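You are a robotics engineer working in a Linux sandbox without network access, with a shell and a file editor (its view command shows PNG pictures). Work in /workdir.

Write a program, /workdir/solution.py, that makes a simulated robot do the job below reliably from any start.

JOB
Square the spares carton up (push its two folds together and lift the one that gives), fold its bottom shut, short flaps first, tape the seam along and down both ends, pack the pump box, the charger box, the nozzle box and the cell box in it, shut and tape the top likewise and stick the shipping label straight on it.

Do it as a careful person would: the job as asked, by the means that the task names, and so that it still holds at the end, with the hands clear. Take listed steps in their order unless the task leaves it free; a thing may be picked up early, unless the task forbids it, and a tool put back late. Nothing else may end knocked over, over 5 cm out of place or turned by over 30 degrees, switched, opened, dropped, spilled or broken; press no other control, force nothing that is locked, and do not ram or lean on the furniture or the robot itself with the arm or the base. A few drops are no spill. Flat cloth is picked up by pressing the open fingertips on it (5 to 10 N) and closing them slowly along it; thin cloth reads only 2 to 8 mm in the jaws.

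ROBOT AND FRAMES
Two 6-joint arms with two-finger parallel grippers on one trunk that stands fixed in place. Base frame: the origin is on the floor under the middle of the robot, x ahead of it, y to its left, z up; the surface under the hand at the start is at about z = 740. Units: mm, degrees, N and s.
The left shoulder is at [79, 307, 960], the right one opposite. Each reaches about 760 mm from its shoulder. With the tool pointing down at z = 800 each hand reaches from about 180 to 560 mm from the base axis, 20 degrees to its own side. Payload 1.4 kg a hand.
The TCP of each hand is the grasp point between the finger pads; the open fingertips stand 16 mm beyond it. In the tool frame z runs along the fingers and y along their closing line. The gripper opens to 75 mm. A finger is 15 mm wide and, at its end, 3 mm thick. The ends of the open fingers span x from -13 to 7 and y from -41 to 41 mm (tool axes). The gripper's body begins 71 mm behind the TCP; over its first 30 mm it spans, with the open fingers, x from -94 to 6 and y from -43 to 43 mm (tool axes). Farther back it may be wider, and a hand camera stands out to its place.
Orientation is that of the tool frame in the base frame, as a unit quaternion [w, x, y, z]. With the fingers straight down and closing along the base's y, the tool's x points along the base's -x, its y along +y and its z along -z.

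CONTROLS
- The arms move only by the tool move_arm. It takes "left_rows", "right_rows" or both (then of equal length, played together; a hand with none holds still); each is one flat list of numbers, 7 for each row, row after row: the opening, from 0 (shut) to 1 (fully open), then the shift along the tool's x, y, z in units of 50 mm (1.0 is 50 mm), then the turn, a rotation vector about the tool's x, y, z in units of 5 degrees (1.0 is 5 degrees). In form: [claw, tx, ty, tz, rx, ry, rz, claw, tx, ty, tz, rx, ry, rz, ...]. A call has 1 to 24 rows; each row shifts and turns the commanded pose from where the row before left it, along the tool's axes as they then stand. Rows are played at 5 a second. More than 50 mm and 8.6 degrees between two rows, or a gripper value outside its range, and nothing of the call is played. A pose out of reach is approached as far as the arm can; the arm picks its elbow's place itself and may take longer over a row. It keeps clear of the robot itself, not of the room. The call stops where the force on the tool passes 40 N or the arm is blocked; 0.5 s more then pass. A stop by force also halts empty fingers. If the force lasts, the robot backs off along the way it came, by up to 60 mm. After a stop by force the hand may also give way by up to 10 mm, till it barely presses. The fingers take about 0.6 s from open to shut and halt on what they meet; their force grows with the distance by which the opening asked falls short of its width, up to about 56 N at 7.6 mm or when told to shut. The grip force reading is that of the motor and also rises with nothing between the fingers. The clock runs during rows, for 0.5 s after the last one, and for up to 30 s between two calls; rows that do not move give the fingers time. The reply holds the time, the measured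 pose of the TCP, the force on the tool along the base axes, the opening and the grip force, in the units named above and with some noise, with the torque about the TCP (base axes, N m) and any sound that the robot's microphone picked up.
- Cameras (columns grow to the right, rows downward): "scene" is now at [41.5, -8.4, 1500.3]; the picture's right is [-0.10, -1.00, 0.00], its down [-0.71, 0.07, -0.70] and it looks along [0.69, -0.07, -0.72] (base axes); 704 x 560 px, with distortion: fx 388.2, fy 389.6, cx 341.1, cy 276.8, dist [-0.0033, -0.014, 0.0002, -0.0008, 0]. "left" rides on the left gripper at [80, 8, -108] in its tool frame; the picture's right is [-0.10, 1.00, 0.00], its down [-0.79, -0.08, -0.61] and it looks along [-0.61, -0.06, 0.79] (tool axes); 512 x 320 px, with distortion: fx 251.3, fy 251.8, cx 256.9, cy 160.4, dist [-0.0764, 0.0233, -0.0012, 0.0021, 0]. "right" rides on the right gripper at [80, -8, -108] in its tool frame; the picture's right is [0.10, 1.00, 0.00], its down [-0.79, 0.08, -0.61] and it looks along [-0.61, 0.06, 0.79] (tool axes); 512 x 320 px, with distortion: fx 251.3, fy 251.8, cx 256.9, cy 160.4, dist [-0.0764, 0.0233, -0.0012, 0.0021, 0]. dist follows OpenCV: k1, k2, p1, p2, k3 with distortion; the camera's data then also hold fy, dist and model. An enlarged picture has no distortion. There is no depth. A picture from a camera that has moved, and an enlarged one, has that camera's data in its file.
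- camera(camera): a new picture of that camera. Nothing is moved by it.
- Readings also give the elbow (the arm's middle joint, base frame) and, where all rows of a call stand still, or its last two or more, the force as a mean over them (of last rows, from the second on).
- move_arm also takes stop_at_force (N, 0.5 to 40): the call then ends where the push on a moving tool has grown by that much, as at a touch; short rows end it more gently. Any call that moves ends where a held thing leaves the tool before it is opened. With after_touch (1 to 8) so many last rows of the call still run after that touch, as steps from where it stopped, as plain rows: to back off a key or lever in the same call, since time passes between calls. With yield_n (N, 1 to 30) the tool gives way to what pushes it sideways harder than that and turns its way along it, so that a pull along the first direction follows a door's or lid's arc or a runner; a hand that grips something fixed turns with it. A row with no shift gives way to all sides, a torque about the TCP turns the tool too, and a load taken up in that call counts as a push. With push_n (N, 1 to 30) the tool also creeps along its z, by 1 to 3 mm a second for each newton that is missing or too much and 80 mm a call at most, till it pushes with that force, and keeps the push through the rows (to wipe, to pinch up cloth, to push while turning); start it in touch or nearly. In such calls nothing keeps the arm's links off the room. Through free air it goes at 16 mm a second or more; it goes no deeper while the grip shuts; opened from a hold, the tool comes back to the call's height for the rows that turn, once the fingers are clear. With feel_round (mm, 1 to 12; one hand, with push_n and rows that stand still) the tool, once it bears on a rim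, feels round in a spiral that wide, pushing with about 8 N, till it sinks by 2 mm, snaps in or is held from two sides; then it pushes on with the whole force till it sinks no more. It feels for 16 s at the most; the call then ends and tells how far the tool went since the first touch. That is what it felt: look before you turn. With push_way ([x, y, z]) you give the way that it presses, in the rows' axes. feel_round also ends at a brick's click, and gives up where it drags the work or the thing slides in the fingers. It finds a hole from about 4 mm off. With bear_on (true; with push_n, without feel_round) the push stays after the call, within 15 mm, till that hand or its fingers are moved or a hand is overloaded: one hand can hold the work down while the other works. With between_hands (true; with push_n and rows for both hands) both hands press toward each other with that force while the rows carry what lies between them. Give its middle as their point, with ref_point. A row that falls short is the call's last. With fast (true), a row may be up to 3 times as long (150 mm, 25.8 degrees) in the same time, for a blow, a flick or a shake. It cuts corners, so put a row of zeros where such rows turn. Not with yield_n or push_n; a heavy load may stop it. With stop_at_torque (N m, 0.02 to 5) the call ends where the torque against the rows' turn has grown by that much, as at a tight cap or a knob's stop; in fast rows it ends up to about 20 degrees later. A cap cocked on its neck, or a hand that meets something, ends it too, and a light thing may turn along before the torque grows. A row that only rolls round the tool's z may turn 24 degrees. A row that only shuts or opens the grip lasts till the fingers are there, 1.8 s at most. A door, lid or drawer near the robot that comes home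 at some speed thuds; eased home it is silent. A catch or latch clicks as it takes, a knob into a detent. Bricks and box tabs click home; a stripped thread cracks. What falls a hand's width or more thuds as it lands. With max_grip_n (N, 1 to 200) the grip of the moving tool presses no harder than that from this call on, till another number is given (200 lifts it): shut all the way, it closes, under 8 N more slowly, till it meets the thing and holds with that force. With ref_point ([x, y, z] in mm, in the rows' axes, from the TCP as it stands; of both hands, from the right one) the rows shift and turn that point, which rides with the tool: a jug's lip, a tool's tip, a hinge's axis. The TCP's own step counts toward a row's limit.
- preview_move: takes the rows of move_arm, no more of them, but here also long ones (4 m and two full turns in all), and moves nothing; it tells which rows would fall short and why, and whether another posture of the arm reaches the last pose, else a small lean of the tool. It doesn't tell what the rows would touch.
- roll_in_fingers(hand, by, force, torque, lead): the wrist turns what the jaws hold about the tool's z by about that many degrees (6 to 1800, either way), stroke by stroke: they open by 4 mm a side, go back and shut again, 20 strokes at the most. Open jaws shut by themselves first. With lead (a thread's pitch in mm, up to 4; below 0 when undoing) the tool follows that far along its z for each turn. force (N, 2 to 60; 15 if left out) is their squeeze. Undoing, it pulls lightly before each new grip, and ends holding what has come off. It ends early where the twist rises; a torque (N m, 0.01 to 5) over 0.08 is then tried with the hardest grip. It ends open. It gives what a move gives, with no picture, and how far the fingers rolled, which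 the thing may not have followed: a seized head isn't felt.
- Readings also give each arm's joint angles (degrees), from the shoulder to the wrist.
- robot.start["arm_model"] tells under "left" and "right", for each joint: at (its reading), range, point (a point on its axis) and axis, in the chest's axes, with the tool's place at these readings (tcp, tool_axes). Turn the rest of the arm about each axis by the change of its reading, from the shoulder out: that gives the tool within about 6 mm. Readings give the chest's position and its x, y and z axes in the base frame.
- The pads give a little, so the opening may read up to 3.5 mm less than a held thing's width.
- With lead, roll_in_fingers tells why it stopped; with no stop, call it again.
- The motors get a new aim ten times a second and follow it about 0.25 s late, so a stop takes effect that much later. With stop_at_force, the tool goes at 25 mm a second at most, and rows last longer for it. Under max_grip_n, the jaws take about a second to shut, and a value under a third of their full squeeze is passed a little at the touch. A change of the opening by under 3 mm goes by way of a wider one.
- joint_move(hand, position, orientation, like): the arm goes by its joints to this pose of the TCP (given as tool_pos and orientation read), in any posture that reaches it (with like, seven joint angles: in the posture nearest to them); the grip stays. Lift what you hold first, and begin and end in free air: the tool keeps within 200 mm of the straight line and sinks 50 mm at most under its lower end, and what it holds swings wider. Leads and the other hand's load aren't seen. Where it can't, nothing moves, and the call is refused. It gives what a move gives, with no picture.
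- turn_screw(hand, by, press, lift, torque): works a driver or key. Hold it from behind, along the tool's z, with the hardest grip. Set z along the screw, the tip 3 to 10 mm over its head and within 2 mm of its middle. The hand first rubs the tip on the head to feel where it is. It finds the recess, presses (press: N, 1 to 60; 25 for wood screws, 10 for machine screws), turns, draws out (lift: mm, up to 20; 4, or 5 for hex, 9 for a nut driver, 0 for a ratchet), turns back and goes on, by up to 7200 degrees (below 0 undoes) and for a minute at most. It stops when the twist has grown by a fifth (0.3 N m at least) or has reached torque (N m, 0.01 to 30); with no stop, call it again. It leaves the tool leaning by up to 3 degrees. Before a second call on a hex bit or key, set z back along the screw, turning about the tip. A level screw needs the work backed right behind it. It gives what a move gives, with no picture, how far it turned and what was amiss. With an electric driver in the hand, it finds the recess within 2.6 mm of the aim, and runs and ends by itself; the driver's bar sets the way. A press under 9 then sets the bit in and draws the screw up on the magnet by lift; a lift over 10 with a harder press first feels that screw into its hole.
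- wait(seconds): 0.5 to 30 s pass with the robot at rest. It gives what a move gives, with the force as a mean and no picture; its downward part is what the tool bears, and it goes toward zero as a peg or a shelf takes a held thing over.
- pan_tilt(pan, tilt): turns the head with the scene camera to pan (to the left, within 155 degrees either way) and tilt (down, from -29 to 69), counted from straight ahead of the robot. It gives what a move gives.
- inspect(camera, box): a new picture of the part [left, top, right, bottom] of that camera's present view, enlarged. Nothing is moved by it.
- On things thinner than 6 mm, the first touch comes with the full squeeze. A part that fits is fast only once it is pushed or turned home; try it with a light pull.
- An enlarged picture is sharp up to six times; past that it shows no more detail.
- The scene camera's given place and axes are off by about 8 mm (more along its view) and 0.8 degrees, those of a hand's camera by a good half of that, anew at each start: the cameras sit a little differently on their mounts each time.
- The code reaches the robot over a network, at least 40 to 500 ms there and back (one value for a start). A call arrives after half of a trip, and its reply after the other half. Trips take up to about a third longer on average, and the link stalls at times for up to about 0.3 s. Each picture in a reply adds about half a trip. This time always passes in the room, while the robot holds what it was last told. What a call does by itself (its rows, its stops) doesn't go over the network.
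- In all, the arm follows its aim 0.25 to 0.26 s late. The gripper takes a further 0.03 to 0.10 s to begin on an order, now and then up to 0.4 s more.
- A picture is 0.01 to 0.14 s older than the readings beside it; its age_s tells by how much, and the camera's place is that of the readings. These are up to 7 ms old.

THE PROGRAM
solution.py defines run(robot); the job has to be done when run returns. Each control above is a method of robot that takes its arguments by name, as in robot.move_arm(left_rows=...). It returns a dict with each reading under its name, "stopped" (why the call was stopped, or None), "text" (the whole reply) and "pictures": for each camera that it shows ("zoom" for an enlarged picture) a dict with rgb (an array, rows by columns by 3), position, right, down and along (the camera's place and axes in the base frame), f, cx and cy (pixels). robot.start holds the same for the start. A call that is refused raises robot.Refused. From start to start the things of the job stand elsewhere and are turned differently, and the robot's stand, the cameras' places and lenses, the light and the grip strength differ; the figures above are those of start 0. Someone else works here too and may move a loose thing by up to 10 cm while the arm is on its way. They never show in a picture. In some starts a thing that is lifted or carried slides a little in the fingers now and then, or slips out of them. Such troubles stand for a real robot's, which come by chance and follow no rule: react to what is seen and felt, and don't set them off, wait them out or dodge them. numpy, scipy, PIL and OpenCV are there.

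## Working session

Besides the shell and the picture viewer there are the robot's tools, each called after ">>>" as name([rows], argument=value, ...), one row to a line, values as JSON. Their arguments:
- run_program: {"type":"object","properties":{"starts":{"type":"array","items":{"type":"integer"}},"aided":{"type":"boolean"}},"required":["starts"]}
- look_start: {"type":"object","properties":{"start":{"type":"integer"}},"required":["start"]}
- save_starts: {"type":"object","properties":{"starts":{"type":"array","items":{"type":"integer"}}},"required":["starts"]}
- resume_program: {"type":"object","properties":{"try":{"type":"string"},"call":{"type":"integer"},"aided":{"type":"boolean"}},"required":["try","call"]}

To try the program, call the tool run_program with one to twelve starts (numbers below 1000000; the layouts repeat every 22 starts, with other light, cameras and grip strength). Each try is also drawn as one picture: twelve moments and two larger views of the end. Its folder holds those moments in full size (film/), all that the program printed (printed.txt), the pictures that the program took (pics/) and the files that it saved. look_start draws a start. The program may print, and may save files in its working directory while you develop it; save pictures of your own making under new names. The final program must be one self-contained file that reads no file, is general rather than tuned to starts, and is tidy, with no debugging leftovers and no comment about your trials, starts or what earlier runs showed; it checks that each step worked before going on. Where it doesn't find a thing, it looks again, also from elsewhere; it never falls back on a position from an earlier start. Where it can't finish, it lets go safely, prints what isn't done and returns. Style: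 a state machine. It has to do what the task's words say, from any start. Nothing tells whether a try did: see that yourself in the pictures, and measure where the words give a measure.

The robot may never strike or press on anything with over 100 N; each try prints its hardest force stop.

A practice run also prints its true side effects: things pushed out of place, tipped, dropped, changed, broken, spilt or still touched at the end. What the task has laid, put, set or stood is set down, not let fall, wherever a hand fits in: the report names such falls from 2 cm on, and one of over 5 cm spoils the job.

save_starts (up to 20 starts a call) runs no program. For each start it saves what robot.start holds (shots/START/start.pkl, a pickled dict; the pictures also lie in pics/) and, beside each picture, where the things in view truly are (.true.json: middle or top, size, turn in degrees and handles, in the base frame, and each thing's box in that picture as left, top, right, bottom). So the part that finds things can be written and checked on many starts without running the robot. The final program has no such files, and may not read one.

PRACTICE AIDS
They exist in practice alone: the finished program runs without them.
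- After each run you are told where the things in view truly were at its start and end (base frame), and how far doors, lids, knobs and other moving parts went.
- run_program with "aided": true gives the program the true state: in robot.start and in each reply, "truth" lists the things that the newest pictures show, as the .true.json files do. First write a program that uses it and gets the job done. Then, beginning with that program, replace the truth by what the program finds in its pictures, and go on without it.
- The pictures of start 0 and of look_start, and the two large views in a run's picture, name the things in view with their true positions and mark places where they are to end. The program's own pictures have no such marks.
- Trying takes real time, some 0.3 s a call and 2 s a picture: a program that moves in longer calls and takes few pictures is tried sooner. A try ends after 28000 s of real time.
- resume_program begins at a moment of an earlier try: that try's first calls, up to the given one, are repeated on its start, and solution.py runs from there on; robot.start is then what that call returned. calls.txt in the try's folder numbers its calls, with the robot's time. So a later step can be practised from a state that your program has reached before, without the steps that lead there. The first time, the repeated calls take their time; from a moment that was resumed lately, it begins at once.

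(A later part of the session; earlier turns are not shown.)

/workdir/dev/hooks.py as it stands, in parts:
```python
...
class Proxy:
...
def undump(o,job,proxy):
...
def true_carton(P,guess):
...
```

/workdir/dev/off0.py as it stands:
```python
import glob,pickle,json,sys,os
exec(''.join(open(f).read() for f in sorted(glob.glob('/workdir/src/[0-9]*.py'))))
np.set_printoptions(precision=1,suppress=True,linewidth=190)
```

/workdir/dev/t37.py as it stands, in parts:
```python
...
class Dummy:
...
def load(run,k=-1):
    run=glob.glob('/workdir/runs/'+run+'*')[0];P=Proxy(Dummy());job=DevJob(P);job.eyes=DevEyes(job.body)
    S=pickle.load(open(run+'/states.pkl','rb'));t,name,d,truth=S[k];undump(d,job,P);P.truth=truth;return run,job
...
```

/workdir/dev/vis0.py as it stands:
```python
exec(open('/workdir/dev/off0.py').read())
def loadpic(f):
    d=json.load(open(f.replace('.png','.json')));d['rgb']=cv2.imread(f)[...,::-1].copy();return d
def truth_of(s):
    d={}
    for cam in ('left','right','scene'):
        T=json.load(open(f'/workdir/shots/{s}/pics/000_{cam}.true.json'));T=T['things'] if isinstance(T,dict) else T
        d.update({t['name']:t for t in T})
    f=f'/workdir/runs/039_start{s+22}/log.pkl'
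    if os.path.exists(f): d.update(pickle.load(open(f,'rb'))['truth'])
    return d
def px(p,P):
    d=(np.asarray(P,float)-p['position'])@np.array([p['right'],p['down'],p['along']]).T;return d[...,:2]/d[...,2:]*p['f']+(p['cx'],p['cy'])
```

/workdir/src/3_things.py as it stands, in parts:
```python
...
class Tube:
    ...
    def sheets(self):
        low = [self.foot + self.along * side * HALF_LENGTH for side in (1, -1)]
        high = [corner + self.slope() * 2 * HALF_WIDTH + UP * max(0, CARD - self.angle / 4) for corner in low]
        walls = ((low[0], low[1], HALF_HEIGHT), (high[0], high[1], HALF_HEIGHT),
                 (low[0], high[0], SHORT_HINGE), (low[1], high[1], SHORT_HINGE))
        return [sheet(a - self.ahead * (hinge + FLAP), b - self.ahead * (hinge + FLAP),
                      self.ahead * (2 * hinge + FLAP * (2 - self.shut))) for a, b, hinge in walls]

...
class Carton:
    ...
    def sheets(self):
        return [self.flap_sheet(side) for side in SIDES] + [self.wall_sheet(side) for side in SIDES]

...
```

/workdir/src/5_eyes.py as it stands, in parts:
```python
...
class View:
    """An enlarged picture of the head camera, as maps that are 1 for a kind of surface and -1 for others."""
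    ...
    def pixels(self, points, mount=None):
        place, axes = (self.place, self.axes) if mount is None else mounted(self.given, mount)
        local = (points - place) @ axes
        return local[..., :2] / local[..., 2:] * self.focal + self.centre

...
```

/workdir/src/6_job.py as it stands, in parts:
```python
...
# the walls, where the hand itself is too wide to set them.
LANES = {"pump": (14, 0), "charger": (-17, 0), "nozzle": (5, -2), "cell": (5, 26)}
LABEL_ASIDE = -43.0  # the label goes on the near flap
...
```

```bash
cd /workdir; sed -n 741,990p src/6_job.py; cat dev/build.py dev/hooks.py dev/x_pack.py
```

```text
        beside = self.lane(name)._replace(centre=self.lane(name).centre - outward * (width / 2 + 17))
        way = self.way_in(self.packing_grips(name)[0], beside)
        arm.opening = arm.width = 0.0
        self.travel(arm, way[0])
        self.go_down(way, self.go_in(way))
        start, stroke = arm.told, HALF_WIDTH - 45 - width - (beside.centre - carton.centre) @ outward
        for share in np.linspace(0, 1, 9)[1:]:
            arm.opening = 66 * share
            self.body.move({arm: arm.shifted(start, outward * stroke * share)}, settle=1)
        arm.opening = 40.0
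        self.body.move({arm: arm.told})
        self.trace("set", name)
        self.come_out(way)
        self.park(arm)
        return self.pack

    def bring_nearer(self, name, packing_grips):
        """The left hand lays a box where the right one can take it."""
        left, box = self.left, self.lying[name]
        near_edge, blocks = self.table[0, 0], self.room(name)[1:] + self.carton.blocks()
        places = []
        for x, y, yaw in itertools.product(range(60, 300, 30), range(150, 390, 30), range(0, 180, 30)):
            place = box_block(name, near_edge + x, self.carton.centre[1] + y, yaw)
            gap = gaps_to_blocks(placed(string_of_balls(-AHEAD * 35, AHEAD * 35, 3, 25), place.centre, place.axes),
                                 blocks).min()
            if gap > 15 and np.linalg.norm((place.centre - self.right.base)[:2]) < 520:
                cost = min(self.grip_cost(self.right, name, place, grip) for grip in packing_grips)
                places.append((cost + math.exp(-gap / 15), place))
        grips = [box_grip(name, lean, side, 18) for lean in range(-45, 46, 15) for side in (1, -1)]
        grips = sorted((self.grip_cost(left, name, box, grip) + abs(grip.axes[0, 2]) / 3, k, grip)
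                       for k, grip in enumerate(grips))
        options = [(taking + there + self.grip_cost(left, name, turned, grip), grip, turned)
                   for taking, _, grip in grips[:4] for there, place in sorted(places, key=lambda p: p[0])[:15]
                   for turned in (place, place._replace(axes=place.axes @ yawed(180)))]
        cost, grip, place = min(options, key=lambda option: option[0], default=(1e6, None, None))
        self.note("ferry", {left: Plan(0, 0, [box.axes @ grip.axes, place.axes @ grip.axes], cost)})
        if cost > ROOMY:
            raise Trouble(f"no way to bring the {name} box nearer")
        self.take(left, name, grip)
        self.lay(left, name, place)
        self.park(left)

    # ---- the tape gun

    def gun_cost(self, gun, grip):
        return self.grip_cost(self.right, "gun", gun, grip)

    def gun_rest(self):
        """A place near its own where the gun lies so that the hand can take it either way round."""
        home, room, options = self.gun_home or self.lying["gun"], self.room("gun")[1:], []
        roll = home.centre + home.axes @ ROLL
        for dx, dy, yaw in itertools.product(range(-120, 21, 20), range(-20, 81, 25), range(30, 101, 10)):
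            gun = Gun(*(roll + vec(dx, dy, 0) - yawed(yaw) @ ROLL)[:2], yaw)
            balls = placed(GUN_BALLS, gun.centre, gun.axes)
            gap = min(gaps_to_blocks(balls, room).min(), gaps_to_balls(balls, vec(*self.spot, TABLE_Z, 200)[None]).min())
            cost = self.gun_cost(gun, TAPING_GRIP) + math.exp(min(10, (15 - gap) / 15))
            options.append((cost + abs(yaw - home.yaw) / 400 - dx / 1000, gun))
        return min(options, key=lambda option: option[0])[1]

    def move_gun(self, goal):
        """Lifts the gun a little and lays it elsewhere."""
        if self.grips[self.right] is None:
            gun = self.lying["gun"]
            self.take(self.right, "gun", min(CARRYING_GRIPS, key=lambda grip: self.gun_cost(gun, grip)
                                             + self.gun_cost(goal, grip)))
        self.lay(self.right, "gun", goal)
        self.park()

    def fetch_gun(self):
        """Takes the gun with the hand's camera toward the roll; it is turned first if the wrist can't do that."""
        if self.grips[self.right] is TAPING_GRIP:
            return self.tape
        if self.grips[self.right] is None:
            if self.gun_cost(self.look_at("gun"), TAPING_GRIP) < 1.5:
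                self.take(self.right, "gun", TAPING_GRIP)
                return self.tape
        self.move_gun(self.gun_rest())
        return self.fetch_gun

    def tape(self):
        """The left hand holds the flaps shut while the roller goes up one end, along the seam and down the other."""
        left, right, body = self.left, self.right, self.body
        self.park(left)
        carton = self.look_at("carton", LONG_FLAPS)
        _, steps = self.plan_taping(carton)
        self.note("tape", {left: steps["hold"][1]})
        self.note("anchor", {left: steps["anchor"][1]})
        touches, hold = steps["hold"]
        self.engage({left: hold}, {left: touches})
        for q, touch in zip(hold.pressing, touches):
            left.opening = touch.opening
            body.move({left: q}, pace=8.0)
        carton = self.carton = self.eyes.carton(carton.folded(far=90, near=90))
        if left.tip()[2] > carton.top[2] + 14:
            raise Trouble("the long flaps are not held shut")
        first = self.roller_path(carton, UP_THE_END[:1])[0][0]
        self.travel(right, first)
        offset = body.trim(right, first)
        self.trace("gun")

        def roll(stations):
            free, pressing = self.roller_path(carton, stations, offset)
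            for q in right.bearing(free) + pressing - free:
                body.sounds = ""
                body.move({right: q}, pace=8.0, settle=1)
                self.trace("roll")

        roll(UP_THE_END + ON_TO_THE_TOP)
        left.opening = FULL_OPENING
        self.let_go({left: UP})
        touches, anchor = steps["anchor"]
        self.engage({left: anchor}, {left: touches})
        self.play({left: anchor}, "anchor")
        roll(ALONG_THE_TOP + DOWN_THE_END + OFF_THE_END)
        self.let_go({left: UP})
        return self.put_gun_down

    def put_gun_down(self):
        self.park(self.left)
        self.move_gun(self.gun_rest())
        return self.lay_down if self.carton.stilts else self.put_gun_back

    def put_gun_back(self):
        gun, home = self.look_at("gun"), self.gun_home
        if np.linalg.norm(gun.centre - home.centre) < 25 and abs(wrap(gun.yaw - home.yaw)) < 12:
            return self.fetch_label
        self.move_gun(home)
        return self.put_gun_back

    def roller_path(self, carton, stations, offset=NO_FORCE):
        """The right arm's joints, without and with the push, that take the gun's roller through stations."""
        free, pressing = [], []
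        for along, up, tilt, push_along, push_up in stations:
            axes = taping_axes(carton.along, tilt)
            roller = carton.top + carton.along * along + UP * up + offset
            free.append(self.right.joints(*TAPING_GRIP.tool_pose(roller - axes @ ROLLER, axes)))
            pressing.append(free[-1] + self.right.give(free[-1], roller, carton.along * push_along + UP * push_up))
        return np.array(free), np.array(pressing)

    def plan_taping(self, carton):
        """The cost of taping a carton that stands so, and the left hand's touches and plans for it."""
        shut = carton.folded(**dict.fromkeys(SIDES, 90))
        room, held, self.right.load = self.room("gun"), self.right.load, TAPING_GRIP.load
        cost, swept = 0.0, {}
        for name, stations in (("hold", UP_THE_END + ON_TO_THE_TOP), ("anchor", ALONG_THE_TOP + DOWN_THE_END)):
            free, pressing = self.roller_path(carton, stations)
            cost += self.right.cost(free, pressing, room, opening=22).max()
            swept[name] = thinned(self.right.balls(free, 22)[0])
        self.right.load = held
        blocks = room + shut.blocks()
        hold = [Touch(carton.top + carton.along * 75 + UP * up, -UP, -UP * force, blocks, opening)
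                for up, force, opening in ((60, 0, 75), (30, 7, 72), (0, 16, 62))]
        leans = itertools.product(range(-56, 57, 7), (-1, 1))
        choices = np.array([tool_axes(turn(carton.across, lean) @ -UP, carton.across * sign) for lean, sign in leans])
        steps = {"hold": (hold, self.left.plan(hold, choices, [swept["hold"]] * 3, swivel=0))}
        for along, across in ((72, 54), (80, 66)):
            point = carton.top + carton.along * along + carton.across * across
            anchor = [Touch(point, -UP, carton.along * 2 - UP * 17, blocks)]
            plan = self.left.plan(anchor, None, [swept["anchor"]])
            if "anchor" not in steps or plan.cost + 0.3 < steps["anchor"][1].cost:
                steps["anchor"] = anchor, plan
        self.costs = cost, steps["hold"][1].cost, steps["anchor"][1].cost
        return cost + sum(plan.cost for _, plan in steps.values()), steps

    # ---- the label

    def fetch_label(self):
        """Pinches the end of the label that stands out from the feeder, and draws the label off."""
        arm, room = self.left, self.room() + self.carton.blocks()
        label = self.label = self.eyes.label(self.label)
        inward = label.axes[:, 0]
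        tip = label.centre - inward * (LABEL_SIZE[0] / 2 - PINCH)
        options = []
        for pitch, side in itertools.product((6, 12, 18), (1, -1)):
            axes = tool_axes(turn(label.axes[:, 1], pitch) @ inward, UP * side)
            way = arm.joints(tip - axes @ FINGERTIP - inward * vec(45, 25, 0)[:, None], axes)
            options.append((arm.cost(way, way, room, opening=24).max() + abs(pitch - 12) / 50, way))
        cost, way = min(options, key=lambda option: option[0])
        self.note("label", {arm: Plan(way, way, arm.pose(way)[1], cost)})
        if cost > ROOMY:
            raise Trouble("the label is out of reach")
        arm.opening = arm.width = 24.0
        self.travel(arm, way[0])
        self.body.trim(arm, way[1])
        self.body.trim(arm, way[2])
        self.body.grip(arm, 0.0, 20)
        self.body.move({arm: [arm.shifted(way[2], (UP * 0.3 - inward) * far) for far in (10, 40, 100)]}, pace=5.0)
        self.body.move({arm: arm.shifted(arm.told, UP * 70)})
        return self.stick_label

    def stick_label(self):
        """Lays the label on from its free end; the right hand holds that down while the left one draws off."""
        left, right, body = self.left, self.right, self.body
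        carton = self.look_at("carton")
        forward, free = -carton.along, LABEL_SIZE[0] - PINCH
        tip = carton.top + carton.across * LABEL_ASIDE - forward * (LABEL_SIZE[0] / 2 - PINCH)
        heights = vec(95, 70, 62, 54, 45, 35, 25, 16, 10)
        slack = np.minimum(24, free - np.sqrt(free ** 2 - heights ** 2))
        axes = tool_axes(turn(np.cross(UP, forward), 24) @ forward, UP * np.sign(left.pose()[1][2, 1]))
        way = left.joints(tip + heights[:, None] * UP + slack[:, None] * forward - axes @ FINGERTIP, axes)
        blocks = self.room() + carton.blocks()
        hold = [Touch(tip + forward * 70, -UP, -UP * 7, blocks)]
        plan = right.plan(hold, None, [thinned(left.balls(way[-1])[0])])
        self.note("stick", {left: Plan(way, way, [axes], left.cost(way[:-2], way[:-2], blocks).max()), right: plan})
        left.load = Load(string_of_balls(FINGERTIP, FINGERTIP + vec(0, -np.sign(axes[2, 1]) * 35, 70), 3, 30), 0, 0 * UP)
        self.travel(left, way[0])
        left.load = NO_LOAD
        body.move({left: left.shifted(way[1:], body.trim(left, way[0]))}, pace=4.0)
        self.engage({right: plan}, {right: hold})
        self.play({right: plan}, "label")
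        body.grip(left, 8.0)
        body.move({left: left.shifted(left.told, -forward * 45)}, pace=4.0)
        self.let_go({left: UP, right: UP})
        self.park()
        return self.press_label

    def press_label(self):
        """Dabs the label down from end to end with the open fingertips."""
        arm, carton = self.right, self.look_at("carton")
        label = self.eyes.stuck_label(carton)
        blocks = self.room() + carton.blocks()
        touches = [Touch(label.centre + label.axes[:, 0] * along, -UP, -UP * 8, blocks, 40.0)
                   for along in np.linspace(-49, 49, 8)]
        leans = itertools.product(range(-30, 31, 10), (-1, 1))
        choices = np.array([tool_axes(turn(carton.across, lean) @ -UP, carton.across * sign) for lean, sign in leans])
        plan = arm.plan(touches, choices, swivel=10)
        self.note("dab", {arm: plan})
        self.engage({arm: plan}, {arm: touches})
        for free, pressing in zip(plan.free, plan.pressing):
            above = arm.shifted(free, UP * 9)
            self.body.move({arm: [above, pressing]}, pace=8.0, settle=3)
            self.trace("dab")
            self.body.move({arm: above}, pace=10.0, settle=1)
        self.let_go({arm: UP})
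        self.park()
        return None

    def trace(self, *words):
        pass


def total_cost(plans):
    return sum(plan.cost for plan in plans.values())
#!/usr/bin/env python3
"""build.py [final] [KEY=value ...]; at=RUN:state[:k] prints the call to resume from"""
import sys,glob,pickle,py_compile,os
src=''.join(open(f).read() for f in sorted(glob.glob('/workdir/src/[0-9]*.py')))
if 'final' in sys.argv:
    open('/workdir/solution.py','w').write(src.rstrip()+'\n')
else:
    o=dict(LOOKS='True',CALFROM='None',RESUME='None',STATE='None',UNTIL='None',VERBOSE='()',MAXREP='5',RECOVER='2');extra=''
    for a in sys.argv[1:]:
        k,v=a.split('=',1)
        if k=='at':
            run,st,*n=v.split(':');run=os.path.basename(glob.glob('/workdir/runs/'+run+'*')[0])
            t=[x[0] for x in pickle.load(open(f'/workdir/runs/{run}/states.pkl','rb')) if x[1]==st][int(n[0]) if n else 0]
            c=[l.split() for l in open(f'/workdir/runs/{run}/calls.txt')];c=[x for x in c if x and x[0].isdigit() and float(x[1])<=t+0.051]
            print('resume',run,'call',c[-1][0],c[-1][1],t);o['RESUME']=repr(run)
        elif k=='x': extra+=open('/workdir/dev/'+v).read()
        elif k in('STATE','UNTIL','CALFROM'): o[k]=repr(v)
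        elif k=='VERBOSE': o[k]='True' if v=='1' else repr(tuple(v.split(',')))
        else: o[k]=v
    open('/workdir/solution.py','w').write(src+''.join(f'{k}={v}\n' for k,v in o.items())+open('/workdir/dev/hooks.py').read()+extra)
py_compile.compile('/workdir/solution.py',doraise=True)
# ================= DEV HOOKS
import pickle, time
np.set_printoptions(precision=1,suppress=True,linewidth=190)
class Proxy:
    def __init__(s,r): s.r=r;s.start=r.start;s.Refused=r.Refused;s.truth={};s.t=r.start.get('t',0);s.n=0;s.last=r.start;s.eat(r.start)
    def eat(s,x):
        s.t=x.get('t',s.t);s.last=x
        if 'truth' in x:
            T=x['truth'];T=T['things'] if isinstance(T,dict) else T
            s.fresh=set()
            for t in T: s.truth[t['name']]=dict(t,at=s.t)
        if x.get('stopped'): print('  !! stop',s.t,x['stopped'][:75],x.get('left_contact_force'),x.get('right_contact_force'))
        for l in x.get('text','').split('\n'):
            if 'out of reach' in l: print('  !!',l[:200])
        return x
    def __getattr__(s,k):
        f=getattr(s.r,k)
        def g(**kw): s.n+=1;return s.eat(f(**kw))
        return g
def dump(o,seen):
    if isinstance(o,(Proxy,)): return ('@proxy',)
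    if isinstance(o,View): return None
    if o is NO_LOAD: return ('@noload',)
    if o is TAPING_GRIP: return ('@tg',)
    if isinstance(o,Arm) and id(o) in seen: return ('@arm',o.name)
    if isinstance(o,Body) and id(o) in seen: return ('@body',)
    if isinstance(o,tuple) and hasattr(o,'_fields'): return ('@nt',type(o).__name__,[dump(v,seen) for v in o])
    if isinstance(o,Counter): return o
    if isinstance(o,dict): return ('@dict',[(dump(k,seen),dump(v,seen)) for k,v in o.items()])
    if isinstance(o,(list,tuple)): return ('@'+type(o).__name__,[dump(v,seen) for v in o])
    if type(o).__module__==Job.__module__ and hasattr(o,'__dict__'):
        seen.add(id(o));return ('@obj',type(o).__name__,{k:dump(v,seen) for k,v in o.__dict__.items()})
    return o
def undump(o,job,proxy):
    if not(isinstance(o,tuple) and o and isinstance(o[0],str) and o[0][0]=='@'): return o
    u=lambda v:undump(v,job,proxy);k=o[0]
    if k=='@proxy': return proxy
    if k=='@noload': return NO_LOAD
    if k=='@tg': return TAPING_GRIP
    if k=='@arm': return getattr(job.body,o[1])
    if k=='@body': return job.body
    if k=='@nt': return globals()[o[1]](*map(u,o[2]))
    if k=='@dict': return {u(a):u(b) for a,b in o[1]}
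    if k=='@list': return [u(v) for v in o[1]]
    if k=='@tuple': return tuple(u(v) for v in o[1])
    C=globals()[o[1]]
    x={'Job':job,'DevJob':job,'Body':job.body,'Eyes':job.eyes,'DevEyes':job.eyes}.get(o[1]) or (getattr(job.body,o[2]['name']) if o[1]=='Arm' else C.__new__(C))
    for a,b in o[2].items(): setattr(x,a,u(b))
    return x
def tval(P,n):
    t=P.truth.get(n);return t
def true_carton(P,guess):
    t={k[14:]:v for k,v in P.truth.items() if k.startswith('spares carton') and 'centre' in v};c=lambda n:vec(*t[n]['centre'])
    if isinstance(guess,Tube):
        w=max((k for k in t if k.endswith('wall')),key=lambda k:t[k]['at']);ang=t[w]['now'] if 'back' not in w else 180-t[w]['now']
        if guess.shut:
            f=t[''];yaw=guess.yaw+wrap(f['yaw']+90-guess.yaw,90);return Tube(*c('')[:2],yaw,90,True)
        if '' in t: return Tube(*c('')[:2],t['']['yaw']+90,ang)
        k=Tube(0,0,heading(c('left top flap')-c('left bottom flap')),ang)
        return Tube(*(c('back wall')-k.slope()*2*HALF_WIDTH)[:2],k.yaw,ang)
    up='top' if not guess.stilts else 'bottom';new=max(v['at'] for v in t.values())
    if t['']['at']<new-0.01: print('   (front wall is old)')
    yaw=guess.yaw+wrap(t['']['yaw']+90-guess.yaw,180);ex=yawed(yaw)[:,0];m=1 if (c('')-guess.centre)@ex<0 else -1
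    C=c('')+ex*m*HALF_WIDTH;names={'left':'left','right':'right','front':'near' if m>0 else 'far','back':'far' if m>0 else 'near'}
    fl=dict(guess.flaps)
    for k,n in names.items():
        if f'{k} {up} flap' in t: fl[n]=t[f'{k} {up} flap']['now']
    return Carton(*C[:2],yaw,guess.stilts,fl)
def cstr(c):
    if isinstance(c,Tube): return 'tube %s yaw %.1f ang %.1f'%(c.foot[:2],c.yaw,c.angle)
    return 'carton %s yaw %.1f '%(c.centre[:2],c.yaw)+' '.join('%s %.0f'%(k[0],v) for k,v in c.flaps.items())
def brief(P):
    t={k[14:]:v for k,v in P.truth.items() if k.startswith('spares carton') and 'centre' in v}
    if not t: return ''
    new=max(v['at'] for v in t.values());t={k:v for k,v in t.items() if v['at']==new}
    s=' '.join('%s=%g'%(''.join(w[0] for w in k.split()),v['now']) for k,v in sorted(t.items()) if 'now' in v and abs(v['now'])>2.5 and k not in('back wall','right wall'))
    f=t.get('');return (('%s y%g t%g '%(f['centre'],f['yaw'],f['tilt'])) if f else '')+s+(' (old)' if new<P.t-0.01 else '')
def cs(c): return np.r_[c.foot[:2],c.yaw,c.angle] if isinstance(c,Tube) else np.r_[c.centre[:2],c.yaw,list(c.flaps.values())]
class DevEyes(Eyes):
    def tr(s,n):
        P=s.body.robot;t=P.truth.get(n);return t if t and t['at']>=P.t-0.01 else None
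    def err(s,n,c,yaw,dy=0,per=180):
        t=s.tr(n);return '%s(%.0f %.0f %.0f%s)'%(n[:3],*(c[:2]-vec(*t['centre'][:2])),wrap(yaw-t['yaw']-dy,per),' TILT%g'%t['tilt'] if t.get('tilt') else '') if t else '%s[%.0f %.0f %.0f]'%(n[:3],*c[:2],yaw)
    def view(s,*a,**k):
        v=Eyes.view(s,*a,**k);s.dev_view=v;return v
    def table(s):
        r=Eyes.table(s);print('  table',vec(*r[0]),r[1].ravel(),end=' ');return r
    def label(s,g): l=Eyes.label(s,g);print(s.err('shipping label',l.centre,heading(l.axes[:,0]),90,360),end=' ');return l
    def stuck_label(s,c):
        l=Eyes.stuck_label(s,c);print('  label',(l.centre-c.top)@c.axes,'%.1f'%wrap(heading(l.axes[:,0])-c.yaw-90,180),s.err('shipping label',l.centre,heading(l.axes[:,0]),90));return l
    def gun(s,g): r=Eyes.gun(s,g);print(s.err('red tape gun',r.centre,r.yaw,0,360),end=' ');return r
    def box(s,n,g,but=()): r=Eyes.box(s,n,g,but);print(s.err(n+' box',r.centre,heading(r.axes[:,0])),end='\n' if n=='cell' else ' ');return r
    def packed_box(s,n,g,c):
        r=Eyes.packed_box(s,n,g,c);print('  packed',r and s.err(n+' box',r.centre,heading(r.axes[:,0])));return r
    def told(s,g,c):
        try: e='err %s'%(cs(c)-cs(true_carton(s.body.robot,g or c))).round().astype(int)
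        except Exception: e=''
        print('  see',cstr(c),e,end='\n' if g else ' ')
        if LOOKS: pickle.dump((dump(g,set()),dump(c,set()),dict(s.body.robot.truth),s.mount,s.tone,s.body.robot.last['pictures']['zoom'],s.dev_view.clear.astype(np.uint8)),open('see_%06.1f.pkl'%s.body.robot.t,'wb'))
        return c
    def carton(s,g,loose=()): return s.told(g,Eyes.carton(s,g,loose))
    def tube(s,g): return s.told(g,Eyes.tube(s,g))
    def sight(s,arm,on_table=False):
        p=arm.tip();ok=Eyes.sight(s,arm,on_table);d=np.linalg.norm(arm.tip()-p);print(('T' if on_table else '+') if ok else '-',end='%.1f'%d if d>.5 else '');return ok
    def missing(s,things):
        r=Eyes.missing(s,things)
        if r: print('  missing',r)
        return r
    def calibrate(s):
        m=Eyes.calibrate(s);print(' cal %d'%m,s.mount,*(['%s %s %s'%(a.base-Arm(a.name).base,rotation_vector(a.tilt)[:2],a.offsets) for a in s.body.arms] if s.sightings[-1][-1] else []));return m
class Halt(Exception): pass
class DevJob(Job):
    def come_clear(s):
        s.troubles=getattr(s,'troubles',0)+1
        if s.troubles>RECOVER: raise Halt()
        Job.come_clear(s)
    def note(s,what,plans):
        print('  plan',what,' '.join('%s %.2f (%d,%d)-(%d,%d)'%(a.name[0],p.cost,*[v for R in(p.axes[0],p.axes[-1]) for v in(heading(R[:,2]),-math.degrees(math.asin(R[2,2]*.99999)))]) for a,p in plans.items()))
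    def trace(s,*w):
        if w[0]=='gun':
            s.body.take(s.body.robot.camera(camera='scene'));A=s.right;o,G=TAPING_GRIP.thing_pose(*A.pose());t=s.eyes.tr('red tape gun')
            if t: print('  gun true-model',(vec(*t['centre'])-o)@s.carton.axes,{k:v for k,v in t.items() if k in('tilt','yaw','handles')},'model',heading(G[:,0]),math.degrees(math.acos(G[2,2])))
            return
        if w[0]=='roll':
            if VERBOSE is not True and 'roll' not in VERBOSE: return
            A=s.right;o,G=TAPING_GRIP.thing_pose(*A.pose());ro=o+G@ROLLER;c=s.carton;t=s.body.robot.truth['red tape gun']
            print('    roll',(ro-c.top)@c.axes,'t %.0f'%math.degrees(math.atan2(-G[:,0]@c.along,-G[2,0])),'F',A.push(ro)@c.axes,'d',(vec(*t['centre'])-o)@c.axes if t['at']==s.body.robot.t else '',s.body.sounds[:30],brief(s.body.robot)[:26]);return
        if w[0] in('grip','set','load') and w[1]!='gun' and (VERBOSE is True or w[0] in VERBOSE):
            A=[a for a in s.body.arms if np.abs(a.told-PARKED).max()>8][-1];t=s.body.robot.truth.get(w[1]+' box');p,R=A.pose()
            if t: print('   ',*w,'tcp',p,'box-in-tool',(vec(*t['centre'])-p)@R,'dyaw %.1f'%wrap(t['yaw']-heading(R[:,0]),180),'tilt',t.get('tilt'),'F',A.push(p),'' if t['at']==s.body.robot.t else 'old')
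            return
        if VERBOSE is True or w[0] in VERBOSE: print('   ',*['%.1f'%x if isinstance(x,float) else x for x in w],*['%s%s'%(a.name[0],a.push(a.tip())) for a in s.body.arms if np.abs(a.told-PARKED).max()>8],brief(s.body.robot))
def patch(job):
    if CALFROM:
        d=pickle.load(open(CALFROM,'rb'));job.eyes.sightings=[(getattr(job.body,s[0]),*s[1:]) for s in d];job.eyes.calibrate()
    job.eyes.head=None;job.eyes.turn_head(HEAD)
def run(robot):
    P=Proxy(robot);job=DevJob(P)
    job.eyes=DevEyes(job.body)
    state=job.start;saves=[]
    if RESUME:
        saves=[x for x in pickle.load(open(f'/workdir/runs/{RESUME}/states.pkl','rb')) if x[0]<=P.t+0.05]
        t,name,d,truth=saves.pop();undump(d,job,P);P.truth=truth|P.truth;state=getattr(job,STATE or name);job.body.take(robot.start);patch(job);print('resume',t,P.t,name)
    n=0;count={}
    try:
        while state and state.__name__!=UNTIL:
            saves.append((P.t,state.__name__,dump(job,set()),dict(P.truth)));pickle.dump(saves,open('states.pkl','wb'))
            count[state.__name__]=count.get(state.__name__,0)+1
            if count[state.__name__]>MAXREP: print('too many');break
            print('==',state.__name__,int(P.t),end=' ' if VERBOSE==() else '\n')
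            state=job.step(state)
    except Halt: print('HALT')
    saves.append((P.t,state.__name__ if state else 'end',dump(job,set()),dict(P.truth)));pickle.dump(saves,open('states.pkl','wb'))
_mv=Body.move
def mv(s,paths,**k):
    _mv(s,paths,**k);A=s.right;J=JOB[0]
    if A in paths and A.pose()[0][2]<900 and isinstance(J.carton,Carton) and np.linalg.norm((A.pose()[0]-J.carton.centre)[:2])<100:
        c=J.carton;o=vec(*c.centre[:2],740);t=s.robot.truth.get(NAME[0]+' box');fresh=t and t['at']==s.robot.t
        print('     at',(A.pose()[0]-o)@c.axes,'told',(A.pose(A.told)[0]-o)@c.axes,'F',A.push(A.pose()[0])@c.axes,'w %.0f'%A.width,'box',((vec(*t['centre'])-o)@c.axes,t['yaw'],t.get('tilt')) if fresh else '')
Body.move=mv;JOB=[];NAME=['pump']
_i=DevJob.__init__
def init(s,r): _i(s,r);JOB.append(s)
DevJob.__init__=init
_l=DevJob.lane
def lane(s,n): NAME[0]=n;return _l(s,n)
DevJob.lane=lane
```

```bash
cd /workdir; python3 - <<'E'
import re
p='src/6_job.py';s=open(p).read()
s=s.replace('"charger": (-17, 0)','"charger": (-22, 0)').replace('outward * (width / 2 + 17))','outward * (width / 2 + 13))')
open(p,'w').write(s)
E
python3 - <<'E'
import pickle
for x in pickle.load(open('/workdir/runs/068_start18/states.pkl','rb')): print(round(x[0]),x[1],end='; ')
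E
python3 dev/build.py at=068:pack:2 VERBOSE=grip,set,load,pump MAXREP=12 RECOVER=0 UNTIL=fetch_gun
```

```text
0 start; 7 survey; 24 calibrate_in_air; 101 survey; 101 calibrate_on_table; 198 survey; 198 square; 198 pop_open; 253 square; 253 raise_walls; 307 square; 360 square; 405 square; 405 stand; 454 fold_short; 506 fold_short; 506 crease_short; 547 crease_short; 580 crease_short; 580 fold_long; 622 fold_long; 678 fold_long; 678 fetch_gun; 706 fetch_gun; 719 tape; 814 put_gun_down; 848 lay_down; 881 lay_down; 928 square; 928 stand; 981 pack; 1013 pack; 1062 centre_pump; 1062 make_room; 1103 pack; 1134 pack; 1183 make_room; 1206 make_room; resume 068_start18 call 590 1103.2 1103.2
```

>>> resume_program(try="068_start18", call=590, aided=true)

```text
start 18: the program ran to its end; ended at 1867 s after 341 calls; force stops 2, the hardest at 46 N; side effects: sp carton back is still touched; sp carton back top is still touched; sp carton front top is still touched; picture: runs/069_start18/film.png
truly, at the start (base frame, mm): spares carton middle [425.0, -50.0, 742.0], turned -90.0 degrees; pump box middle [311.0, 191.0, 757.0], turned 59.0 degrees; spares carton inside top [380.0, -50.0, 828.0], turned -90.0 degrees; charger box middle [534.0, 256.0, 757.0], turned 55.0 degrees; nozzle box middle [419.0, 256.0, 754.0], turned 120.0 degrees; cell box middle [472.0, 149.0, 751.0], turned -112.0 degrees; shipping label middle [665.0, 160.0, 815.0], turned -90.0 degrees; spares carton front bottom flap middle [331.0, -50.0, 742.0], turned to 0.0 degrees (shut 90.0, open 0.0); spares carton left bottom flap middle [335.0, -15.0, 749.0], turned to 0.0 degrees (shut 90.0, open 0.0); spares carton back bottom flap middle [331.0, -220.0, 752.0], turned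 to 0.0 degrees (shut 90.0, open 0.0); spares carton left wall middle [425.0, -15.0, 749.0], turned to 2.0 degrees (shut 90.0, open 0.0); spares carton back wall middle [425.0, -220.0, 752.0], turned to 178.0 degrees (shut 90.0, open 0.0); spares carton front top flap middle [519.0, -50.0, 742.0], turned to 0.0 degrees (shut 90.0, open 0.0); spares carton left top flap middle [515.0, -15.0, 749.0], turned to 0.0 degrees (shut 90.0, open 0.0); spares carton back top flap middle [519.0, -220.0, 752.0], turned to 0.0 degrees (shut 90.0, open 0.0); folded teal t-shirt middle [307.0, 496.0, 769.0], turned -89.0 degrees
truly, at the end (base frame, mm): spares carton middle [458.0, -101.0, 793.0], turned -54.0 degrees; pump box middle [440.0, -112.0, 764.0], turned 126.0 degrees; charger box middle [341.0, -193.0, 764.0], turned 127.0 degrees; nozzle box middle [392.0, -149.0, 758.0], turned -53.0 degrees; cell box middle [392.0, -154.0, 783.0], turned 127.0 degrees; shipping label middle [665.0, 160.0, 815.0], turned -90.0 degrees; spares carton front top flap middle [456.0, -102.0, 886.0], turned to 1.9 degrees (shut 90.0, open 0.0); spares carton back top flap middle [318.0, -201.0, 886.0], turned to 2.5 degrees (shut 90.0, open 0.0); spares carton back wall middle [316.0, -202.0, 792.0], turned to 89.3 degrees (shut 90.0, open 0.0); spares carton back bottom flap middle [351.0, -177.0, 742.0], turned to 90.0 degrees (shut 90.0, open 0.0); spares carton left top flap middle [340.0, -89.0, 840.0], turned to 89.0 degrees (shut 90.0, open 0.0); spares carton right top flap middle [436.0, -218.0, 858.0], turned to 64.6 degrees (shut 90.0, open 0.0); spares carton front bottom flap middle [423.0, -127.0, 742.0], turned to 89.9 degrees (shut 90.0, open 0.0); spares carton left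 bottom flap middle [340.0, -89.0, 746.0], turned to 89.7 degrees (shut 90.0, open 0.0); spares carton left wall middle [315.0, -54.0, 792.0], turned to 90.7 degrees (shut 90.0, open 0.0); spares carton right bottom flap middle [434.0, -215.0, 746.0], turned to 89.7 degrees (shut 90.0, open 0.0)
truly, parts that move: spares carton front bottom flap turns from 90 (shut) to 0 (open) degrees: 0 at the start, 0 to 90 on the way, 89.9 at the end; spares carton left bottom flap turns from 90 (shut) to 0 (open) degrees: 0 at the start, 0 to 90.5 on the way, 89.7 at the end; spares carton back bottom flap turns from 90 (shut) to 0 (open) degrees: 0 at the start, 0 to 90 on the way, 90 at the end; spares carton left wall turns from 90 (shut) to 0 (open) degrees: 2 at the start, 2 to 91.5 on the way, 90.7 at the end; spares carton back wall turns from 90 (shut) to 0 (open) degrees: 178 at the start, 88.5 to 178 on the way, 89.3 at the end; spares carton front top flap turns from 90 (shut) to 0 (open) degrees: 0 at the start, -2 to 5.3 on the way, 1.9 at the end; spares carton left top flap turns from 90 (shut) to 0 (open) degrees: 0 at the start, 0 to 154.3 on the way, 89 at the end; spares carton back top flap turns from 90 (shut) to 0 (open) degrees: 0 at the start, 0 to 8.7 on the way, 2.5 at the end
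4
  see carton [ 403.8 -149.5] yaw 3.8 l 7 r -1 f -1 n 3 err [-5  0  0  7 -1 -1  3]
  plan fold l 0.08 (-82,16)-(-87,53) r 0.11 (74,21)-(87,55)
== fold_short 1439
  see carton [ 403.8 -149.4] yaw 3.8 l 72 r 100 f -1 n 3 err [-5  0  0  5 35 -1  3]
== crease_short 1439
  see carton [ 403.6 -149.2] yaw 3.6 l 72 r 100 f -1 n 3 err [-5  0  0  5 36 -1  3]
  plan crease l 0.10 (-51,54)-(-51,54)
  !! stop 1461.2 stopped in row 3 (left hand): the held thing left the tool; the commanded p [0.7, -1.2, 0.0] [-0.2, 0.3, -0.8]
  !! stop 1462.3 stopped in row 3 (left hand): the held thing left the tool; the commanded p [-1.3, 1.5, 0.7] [-1.1, 0.1, 0.9]
== crease_short 1481
  see carton [ 405.  -146.7] yaw 6.6 l 87 r 103 f -1 n 3 err [-5  0  0 -3 39 -1  3]
== fold_long 1481
  see carton [ 405.2 -146.7] yaw 6.5 l 87 r 103 f -2 n 2 err [-5  0  0 -3 39 -2  2]
  plan swivel l 0.09 (-101,14)-(-101,14) r 0.14 (78,42)-(78,42)
== fold_long 1523
  see carton [ 402.  -151.2] yaw 34.7 l 87 r 103 f -3 n 3 err [-8 -2  0 -3 39 -3  3]
  plan fold l 0.12 (-96,21)-(-69,58) r 0.08 (62,32)-(67,39)
== fold_long 1587
  see carton [ 400.5 -153.4] yaw 23.0 l 87 r 103 f -0 n 3 err [-6 -2  0 -2 38 -2  2]
  plan swivel l 0.12 (-92,16)-(-92,16) r 0.15 (79,42)-(85,32)
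== fold_long 1628
  see carton [ 396.1 -149.9] yaw 34.5 l 87 r 103 f -1 n 4 err [-7 -3  0 -2 39 -2  2]
  plan fold l 0.11 (-96,21)-(-87,53) r 0.08 (37,39)-(23,59)
== fold_long 1688
  see carton [ 389.4 -147.8] yaw 26.4 l 87 r 103 f -1 n 3 err [-6 -3  0 -2 38 -2  2]
  plan swivel l 0.22 (-94,16)-(-94,16) r 0.16 (86,32)-(86,32)
== fold_long 1730
  see carton [ 383.8 -154.2] yaw 38.4 l 87 r 103 f -1 n 4 err [-8 -4 -1 -2 38 -3  3]
  plan fold l 0.09 (-101,27)-(-79,67) r 0.12 (36,39)-(39,48)
== fold_long 1789
  see carton [ 383.4 -160.3] yaw 28.3 l 87 r 103 f -2 n 5 err [-8 -5  0 -2 38 -4  4]
  plan swivel l 0.30 (-96,16)-(-96,16) r 0.18 (89,45)-(89,45)
== fold_long 1830
  see carton [ 380.7 -157.5] yaw 38.5 l 87 r 103 f -1 n 5 err [-7 -4 -1 -2 39 -3  4]
  plan fold l 0.09 (-101,27)-(-79,67) r 0.12 (36,39)-(38,48)
  !! stop 1864.4 stopped in row 2 (right hand): the force on the tool passed its limit at 46 [1.6, -0.7, 0.1] [-0.4, -2.2, 2.5]
  !! stop 1866.6 stopped in row 9 (right hand): the force on the tool passed its limit at 45 [2.2, -0.7, -0.7] [-2.8, -1.5, 2.9]
fold_long: stopped in row 9 (right hand): the force on the tool passed its limit at 45 N (the readings are from after the stop); the commanded pose is now the measured one
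HALT
```

```bash
cd /workdir; head -c 3500 runs/069_start18/printed.txt; ls runs/069_start18/see_*; cat dev/t37.py
```

```text
resume 1103.2 1105.4 pack
== pack 1105
  see carton [ 392.6 -145.5] yaw 0.1 l 0 r 0 f -1 n 3 err [-5 -1  0  0  0  1  3]
cha(-3 -4 0)   plan ferry l 0.10 (0,89)-(0,89)
    grip charger 44.9 tcp [531.7 251.3 770.1] box-in-tool [-5.   0.6 13.1] dyaw 0.5 tilt 0 F [ 0.2 -0.8 -0.5] 
    load charger tcp [300.6 128.8 793.7] box-in-tool [-2.4  5.  13.7] dyaw 0.7 tilt 2 F [ 0.3 -0.3  0.6] 
== pack 1136
  see carton [ 392.6 -145.7] yaw 0.1 l 0 r 0 f -1 n 3 err [-5 -2  0  0  0  1  3]
cha(-3 -2 -0)     grip charger 44.9 tcp [303.6 127.9 766.6] box-in-tool [-1.6  2.1  9.6] dyaw 0.0 tilt 0 F [ 0.1 -0.1 -0.2] 
  plan in r 1.53 (-151,89)-(-167,89)
    set charger tcp [ 370.2 -145.3  772.1] box-in-tool [-0.2 -4.7  6.1] dyaw -0.3 tilt 2 F [ 0.2 -0.4 -1.8] 
== make_room 1186
  see carton [ 392.4 -145.5] yaw 0.1 l 0 r 0 f -1 n 3 err [-5 -1  0  0  0  1  3]
  plan in r 0.98 (24,77)-(-77,89)
    set charger tcp [ 410.6 -137.8  779.6] box-in-tool [13.6 56.5 11.1] dyaw 6.7 tilt 0 F [-0.6 -1.8 -5.3] 
== pack 1224
  see carton [ 401.7 -148.9] yaw 3.2 l 0 r 0 f -1 n 3 err [-5  0  0  0  0 -2  3]
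noz(-3 -3 -0)   plan ferry l 0.01 (0,89)-(0,89)
    grip nozzle 42.5 tcp [415.8 253.4 762.6] box-in-tool [0.2 2.7 8.6] dyaw 0.0 tilt 0 F [ 0.1 -0.7  0.1] 
    load nozzle tcp [300.5 125.4 786.6] box-in-tool [-2.7  4.5 10.6] dyaw 0.9 tilt 1 F [ 0.2 -0.4  1.3] 
== pack 1254
  see carton [ 401.7 -148.9] yaw 2.9 l 0 r 0 f -1 n 3 err [-5  0  0  0  0 -2  3]
noz(-3 -2 -1)     grip nozzle 42.5 tcp [303.3 125.1 765.8] box-in-tool [-1.9  2.1 10.8] dyaw 0.3 tilt 0 F [ 0.1 -0.3  0.1] 
  plan in r 1.31 (23,77)-(-40,89)
    set nozzle tcp [ 419.2 -141.9  779.3] box-in-tool [-0.4 -5.4  5.7] dyaw -0.4 tilt 4 F [-0.5 -1.6 -6.6] 
== pack 1303
  see carton [ 403.8 -150.2] yaw 3.9 l 0 r 0 f -1 n 3 err [-5 -1  0  0  0 -1  3]
cel(-3 -4 0)
  plan ferry l 0.21 (0,89)-(0,89)
    grip cell 35.4 tcp [550.8 154.9 756.4] box-in-tool [5.5 0.6 5.5] dyaw -0.4 tilt 0 F [-0.9 -0.5  0.9] 
    load cell tcp [300.3 125.2 781.2] box-in-tool [-0.6  4.6  7.2] dyaw -0.4 tilt 2 F [ 0.2 -0.5  0.8] 
== pack 1335
  see carton [ 404.2 -150.3] yaw 4.0 l 0 r 0 f -1 n 3 err [-4 -1  0  0  0 -1  3]
cel(-3 -2 0)
    grip cell 35.4 tcp [303.  126.6 761. ] box-in-tool [-1.1  2.2 10. ] dyaw 0.5 tilt 0 F [-0.2 -0.2 -0.6] 
  plan in r 1.03 (23,77)-(-133,89)
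    set cell tcp [ 409.9 -150.1  792.4] box-in-tool [ 0.2 -4.1  5.5] dyaw -0.3 tilt 2 F [ 0.2 -0.2 -1.9] 
== pack 1384
== fold_short 1384
  see carton [ 403.8 -149.5] yaw 3.8 l 7 r -1 f -1 n 3 err [-5  0  0  7 -1 -1  3]
  plan fold l 0.08 (-82,16)-(-87,53) r 0.11 (74,21)-(87,55)
== fold_short 1439
  see carton [ 403.8 -149.4] yaw 3.8 l 72 r 100 f -1 n 3 err [-5  0  0  5 35 -1  3]
== crease_short 1439
  see carton [ 403.6 -149.2] yaw 3.6 l 72 r 100 f -1 n 3 err [-5  0  0  5 36 -1  3]
  plan crease l 0.10 (-51,54)-(-51,54)
  !! stop 1461.2 stopped in row 3 (left hand): the held thing left the tool; the commanded p [0.7, -1.2, 0.0] [-0.2, 0.3, -0.8]
  !! stop 1462.3 stopped in row 3 (left hand): the held thing left the tool; the commanded p [-1.3, 1.5, 0.7] [-1.1, 0.1, 0.9]
== crease_short 1481
  see carton [ 405.  -146.7] yaw 6.6 l 87 r 103 f -1 n 3 err [-5  0  0 -3 39 -1  3]
== fold_long 1481
  see carton [ 405.2 -146.7] yaw 6.5 l 87 r 103 f -2 n 2 err [-5  0  0 -3 39 -2  2]
  plan swivel l 0.09 (-101,14)-(-101,14) r 0.14 (78,42)-(78,42)
== fold_long 1523
  see carton [ 402.  -151.2] yaw 34.7 l 87 r 103 f -3 n 3 err [-8 -2  0 -3 39 -3  3]
  plan fold l 0.12 (-96,21)-(-69,58) r runs/069_start18/see_1105.4.pkl
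runs/069_start18/see_1136.5.pkl
runs/069_start18/see_1186.4.pkl
runs/069_start18/see_1224.8.pkl
runs/069_start18/see_1254.1.pkl
runs/069_start18/see_1303.4.pkl
runs/069_start18/see_1335.2.pkl
runs/069_start18/see_1384.2.pkl
runs/069_start18/see_1439.3.pkl
runs/069_start18/see_1481.8.pkl
runs/069_start18/see_1523.4.pkl
runs/069_start18/see_1587.0.pkl
runs/069_start18/see_1628.6.pkl
runs/069_start18/see_1688.4.pkl
runs/069_start18/see_1730.2.pkl
runs/069_start18/see_1789.5.pkl
runs/069_start18/see_1830.8.pkl
exec(open('/workdir/dev/vis0.py').read())
exec(open('/workdir/dev/hooks.py').read())
class Dummy:
    def __init__(s): s.start={n+'_joint angles':[0]*7 for n in('left','right')}|{n+'_grip_width':0 for n in('left','right')};s.Refused=Exception
def load(run,k=-1):
    run=glob.glob('/workdir/runs/'+run+'*')[0];P=Proxy(Dummy());job=DevJob(P);job.eyes=DevEyes(job.body)
    S=pickle.load(open(run+'/states.pkl','rb'));t,name,d,truth=S[k];undump(d,job,P);P.truth=truth;return run,job
def zooms(run): return [loadpic(f)|dict(file=f) for f in sorted(glob.glob(run+'/pics/*zoom.png'))]
if __name__=='__main__':
    run,job=load(sys.argv[1]);Z=[z for z in zooms(run)];out=[];E=job.eyes
    for arm,q,given,ray,on in E.sightings:
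        p,R=Arm(arm.name).pose(q);tip=p+R@FINGERTIP
        z=min((z for z in Z if z['f']>1500),key=lambda z:np.linalg.norm(px(z,tip)-(352,280)))
        v=View(z,E.mount,E.tone);pix=ray*v.focal+v.centre;im=z['rgb'].copy();p,R=arm.pose(q)
        cv2.polylines(im,[cv2.convexHull((v.pixels(p+FINGER_CONE@R.T)*16).astype(np.int32))],True,(255,255,0),1,cv2.LINE_AA,4)
        cv2.circle(im,pix.astype(int).tolist(),2,(255,0,0),-1);u,w=pix.astype(int);out.append(cv2.getRectSubPix(im,(170,170),(int(u),int(w))))
        print(arm.name[0],on*1,q.round(),tip.round(),((v.pixels(p+R@FINGERTIP)-pix)/v.scale(p)),'%.1f'%v.scale(p))
    out+=[out[0]*0]*(-len(out)%6);cv2.imwrite('/tmp/m.png',np.vstack([np.hstack(out[i:i+6]) for i in range(0,len(out),6)])[...,::-1])
```

```bash
cd /workdir; cat dev/vis0.py | head -30; cat > dev/see.py <<'E'
"""see.py files... : overlay of found (yellow) and true (green)"""
exec(open('/workdir/dev/t37.py').read().split("if __name__")[0])
def loadsee(f):
    g,c,T,mount,tone,z,clear=pickle.load(open(f,'rb'));P=Proxy(Dummy());P.truth=T
    g,c=undump(g,None,P) if g is None else U(g),U(c);v=View(z,mount,tone);v.clear=clear.astype(np.float32)
    try: t=true_carton(P,g or c)
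    except Exception as e: t=None
    return g,c,t,v,z
class J: body=eyes=None
def U(o): return undump(o,J,None)
def draw(im,v,c,col,d=0):
    for s in c.sheets(): cv2.polylines(im,[(v.pixels(s+d)*16).astype(np.int32)],True,col,1,cv2.LINE_AA,4)
if __name__=='__main__':
    out=[]
    for f in sys.argv[1:]:
        g,c,t,v,z=loadsee(f);im=z['rgb'].copy();im2=im.copy();draw(im,v,c,(255,255,0));out+=[im2,im]
    cv2.imwrite('/tmp/m.png',np.vstack([np.hstack(out[i:i+2]) for i in range(0,len(out),2)])[...,::-1])
E
export OMP_NUM_THREADS=1 OPENBLAS_NUM_THREADS=1; python3 dev/see.py runs/069_start18/see_1439.3.pkl runs/069_start18/see_1481.8.pkl
```

```text
exec(open('/workdir/dev/off0.py').read())
def loadpic(f):
    d=json.load(open(f.replace('.png','.json')));d['rgb']=cv2.imread(f)[...,::-1].copy();return d
def truth_of(s):
    d={}
    for cam in ('left','right','scene'):
        T=json.load(open(f'/workdir/shots/{s}/pics/000_{cam}.true.json'));T=T['things'] if isinstance(T,dict) else T
        d.update({t['name']:t for t in T})
    f=f'/workdir/runs/039_start{s+22}/log.pkl'
    if os.path.exists(f): d.update(pickle.load(open(f,'rb'))['truth'])
    return d
def px(p,P):
    d=(np.asarray(P,float)-p['position'])@np.array([p['right'],p['down'],p['along']]).T;return d[...,:2]/d[...,2:]*p['f']+(p['cx'],p['cy'])
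```

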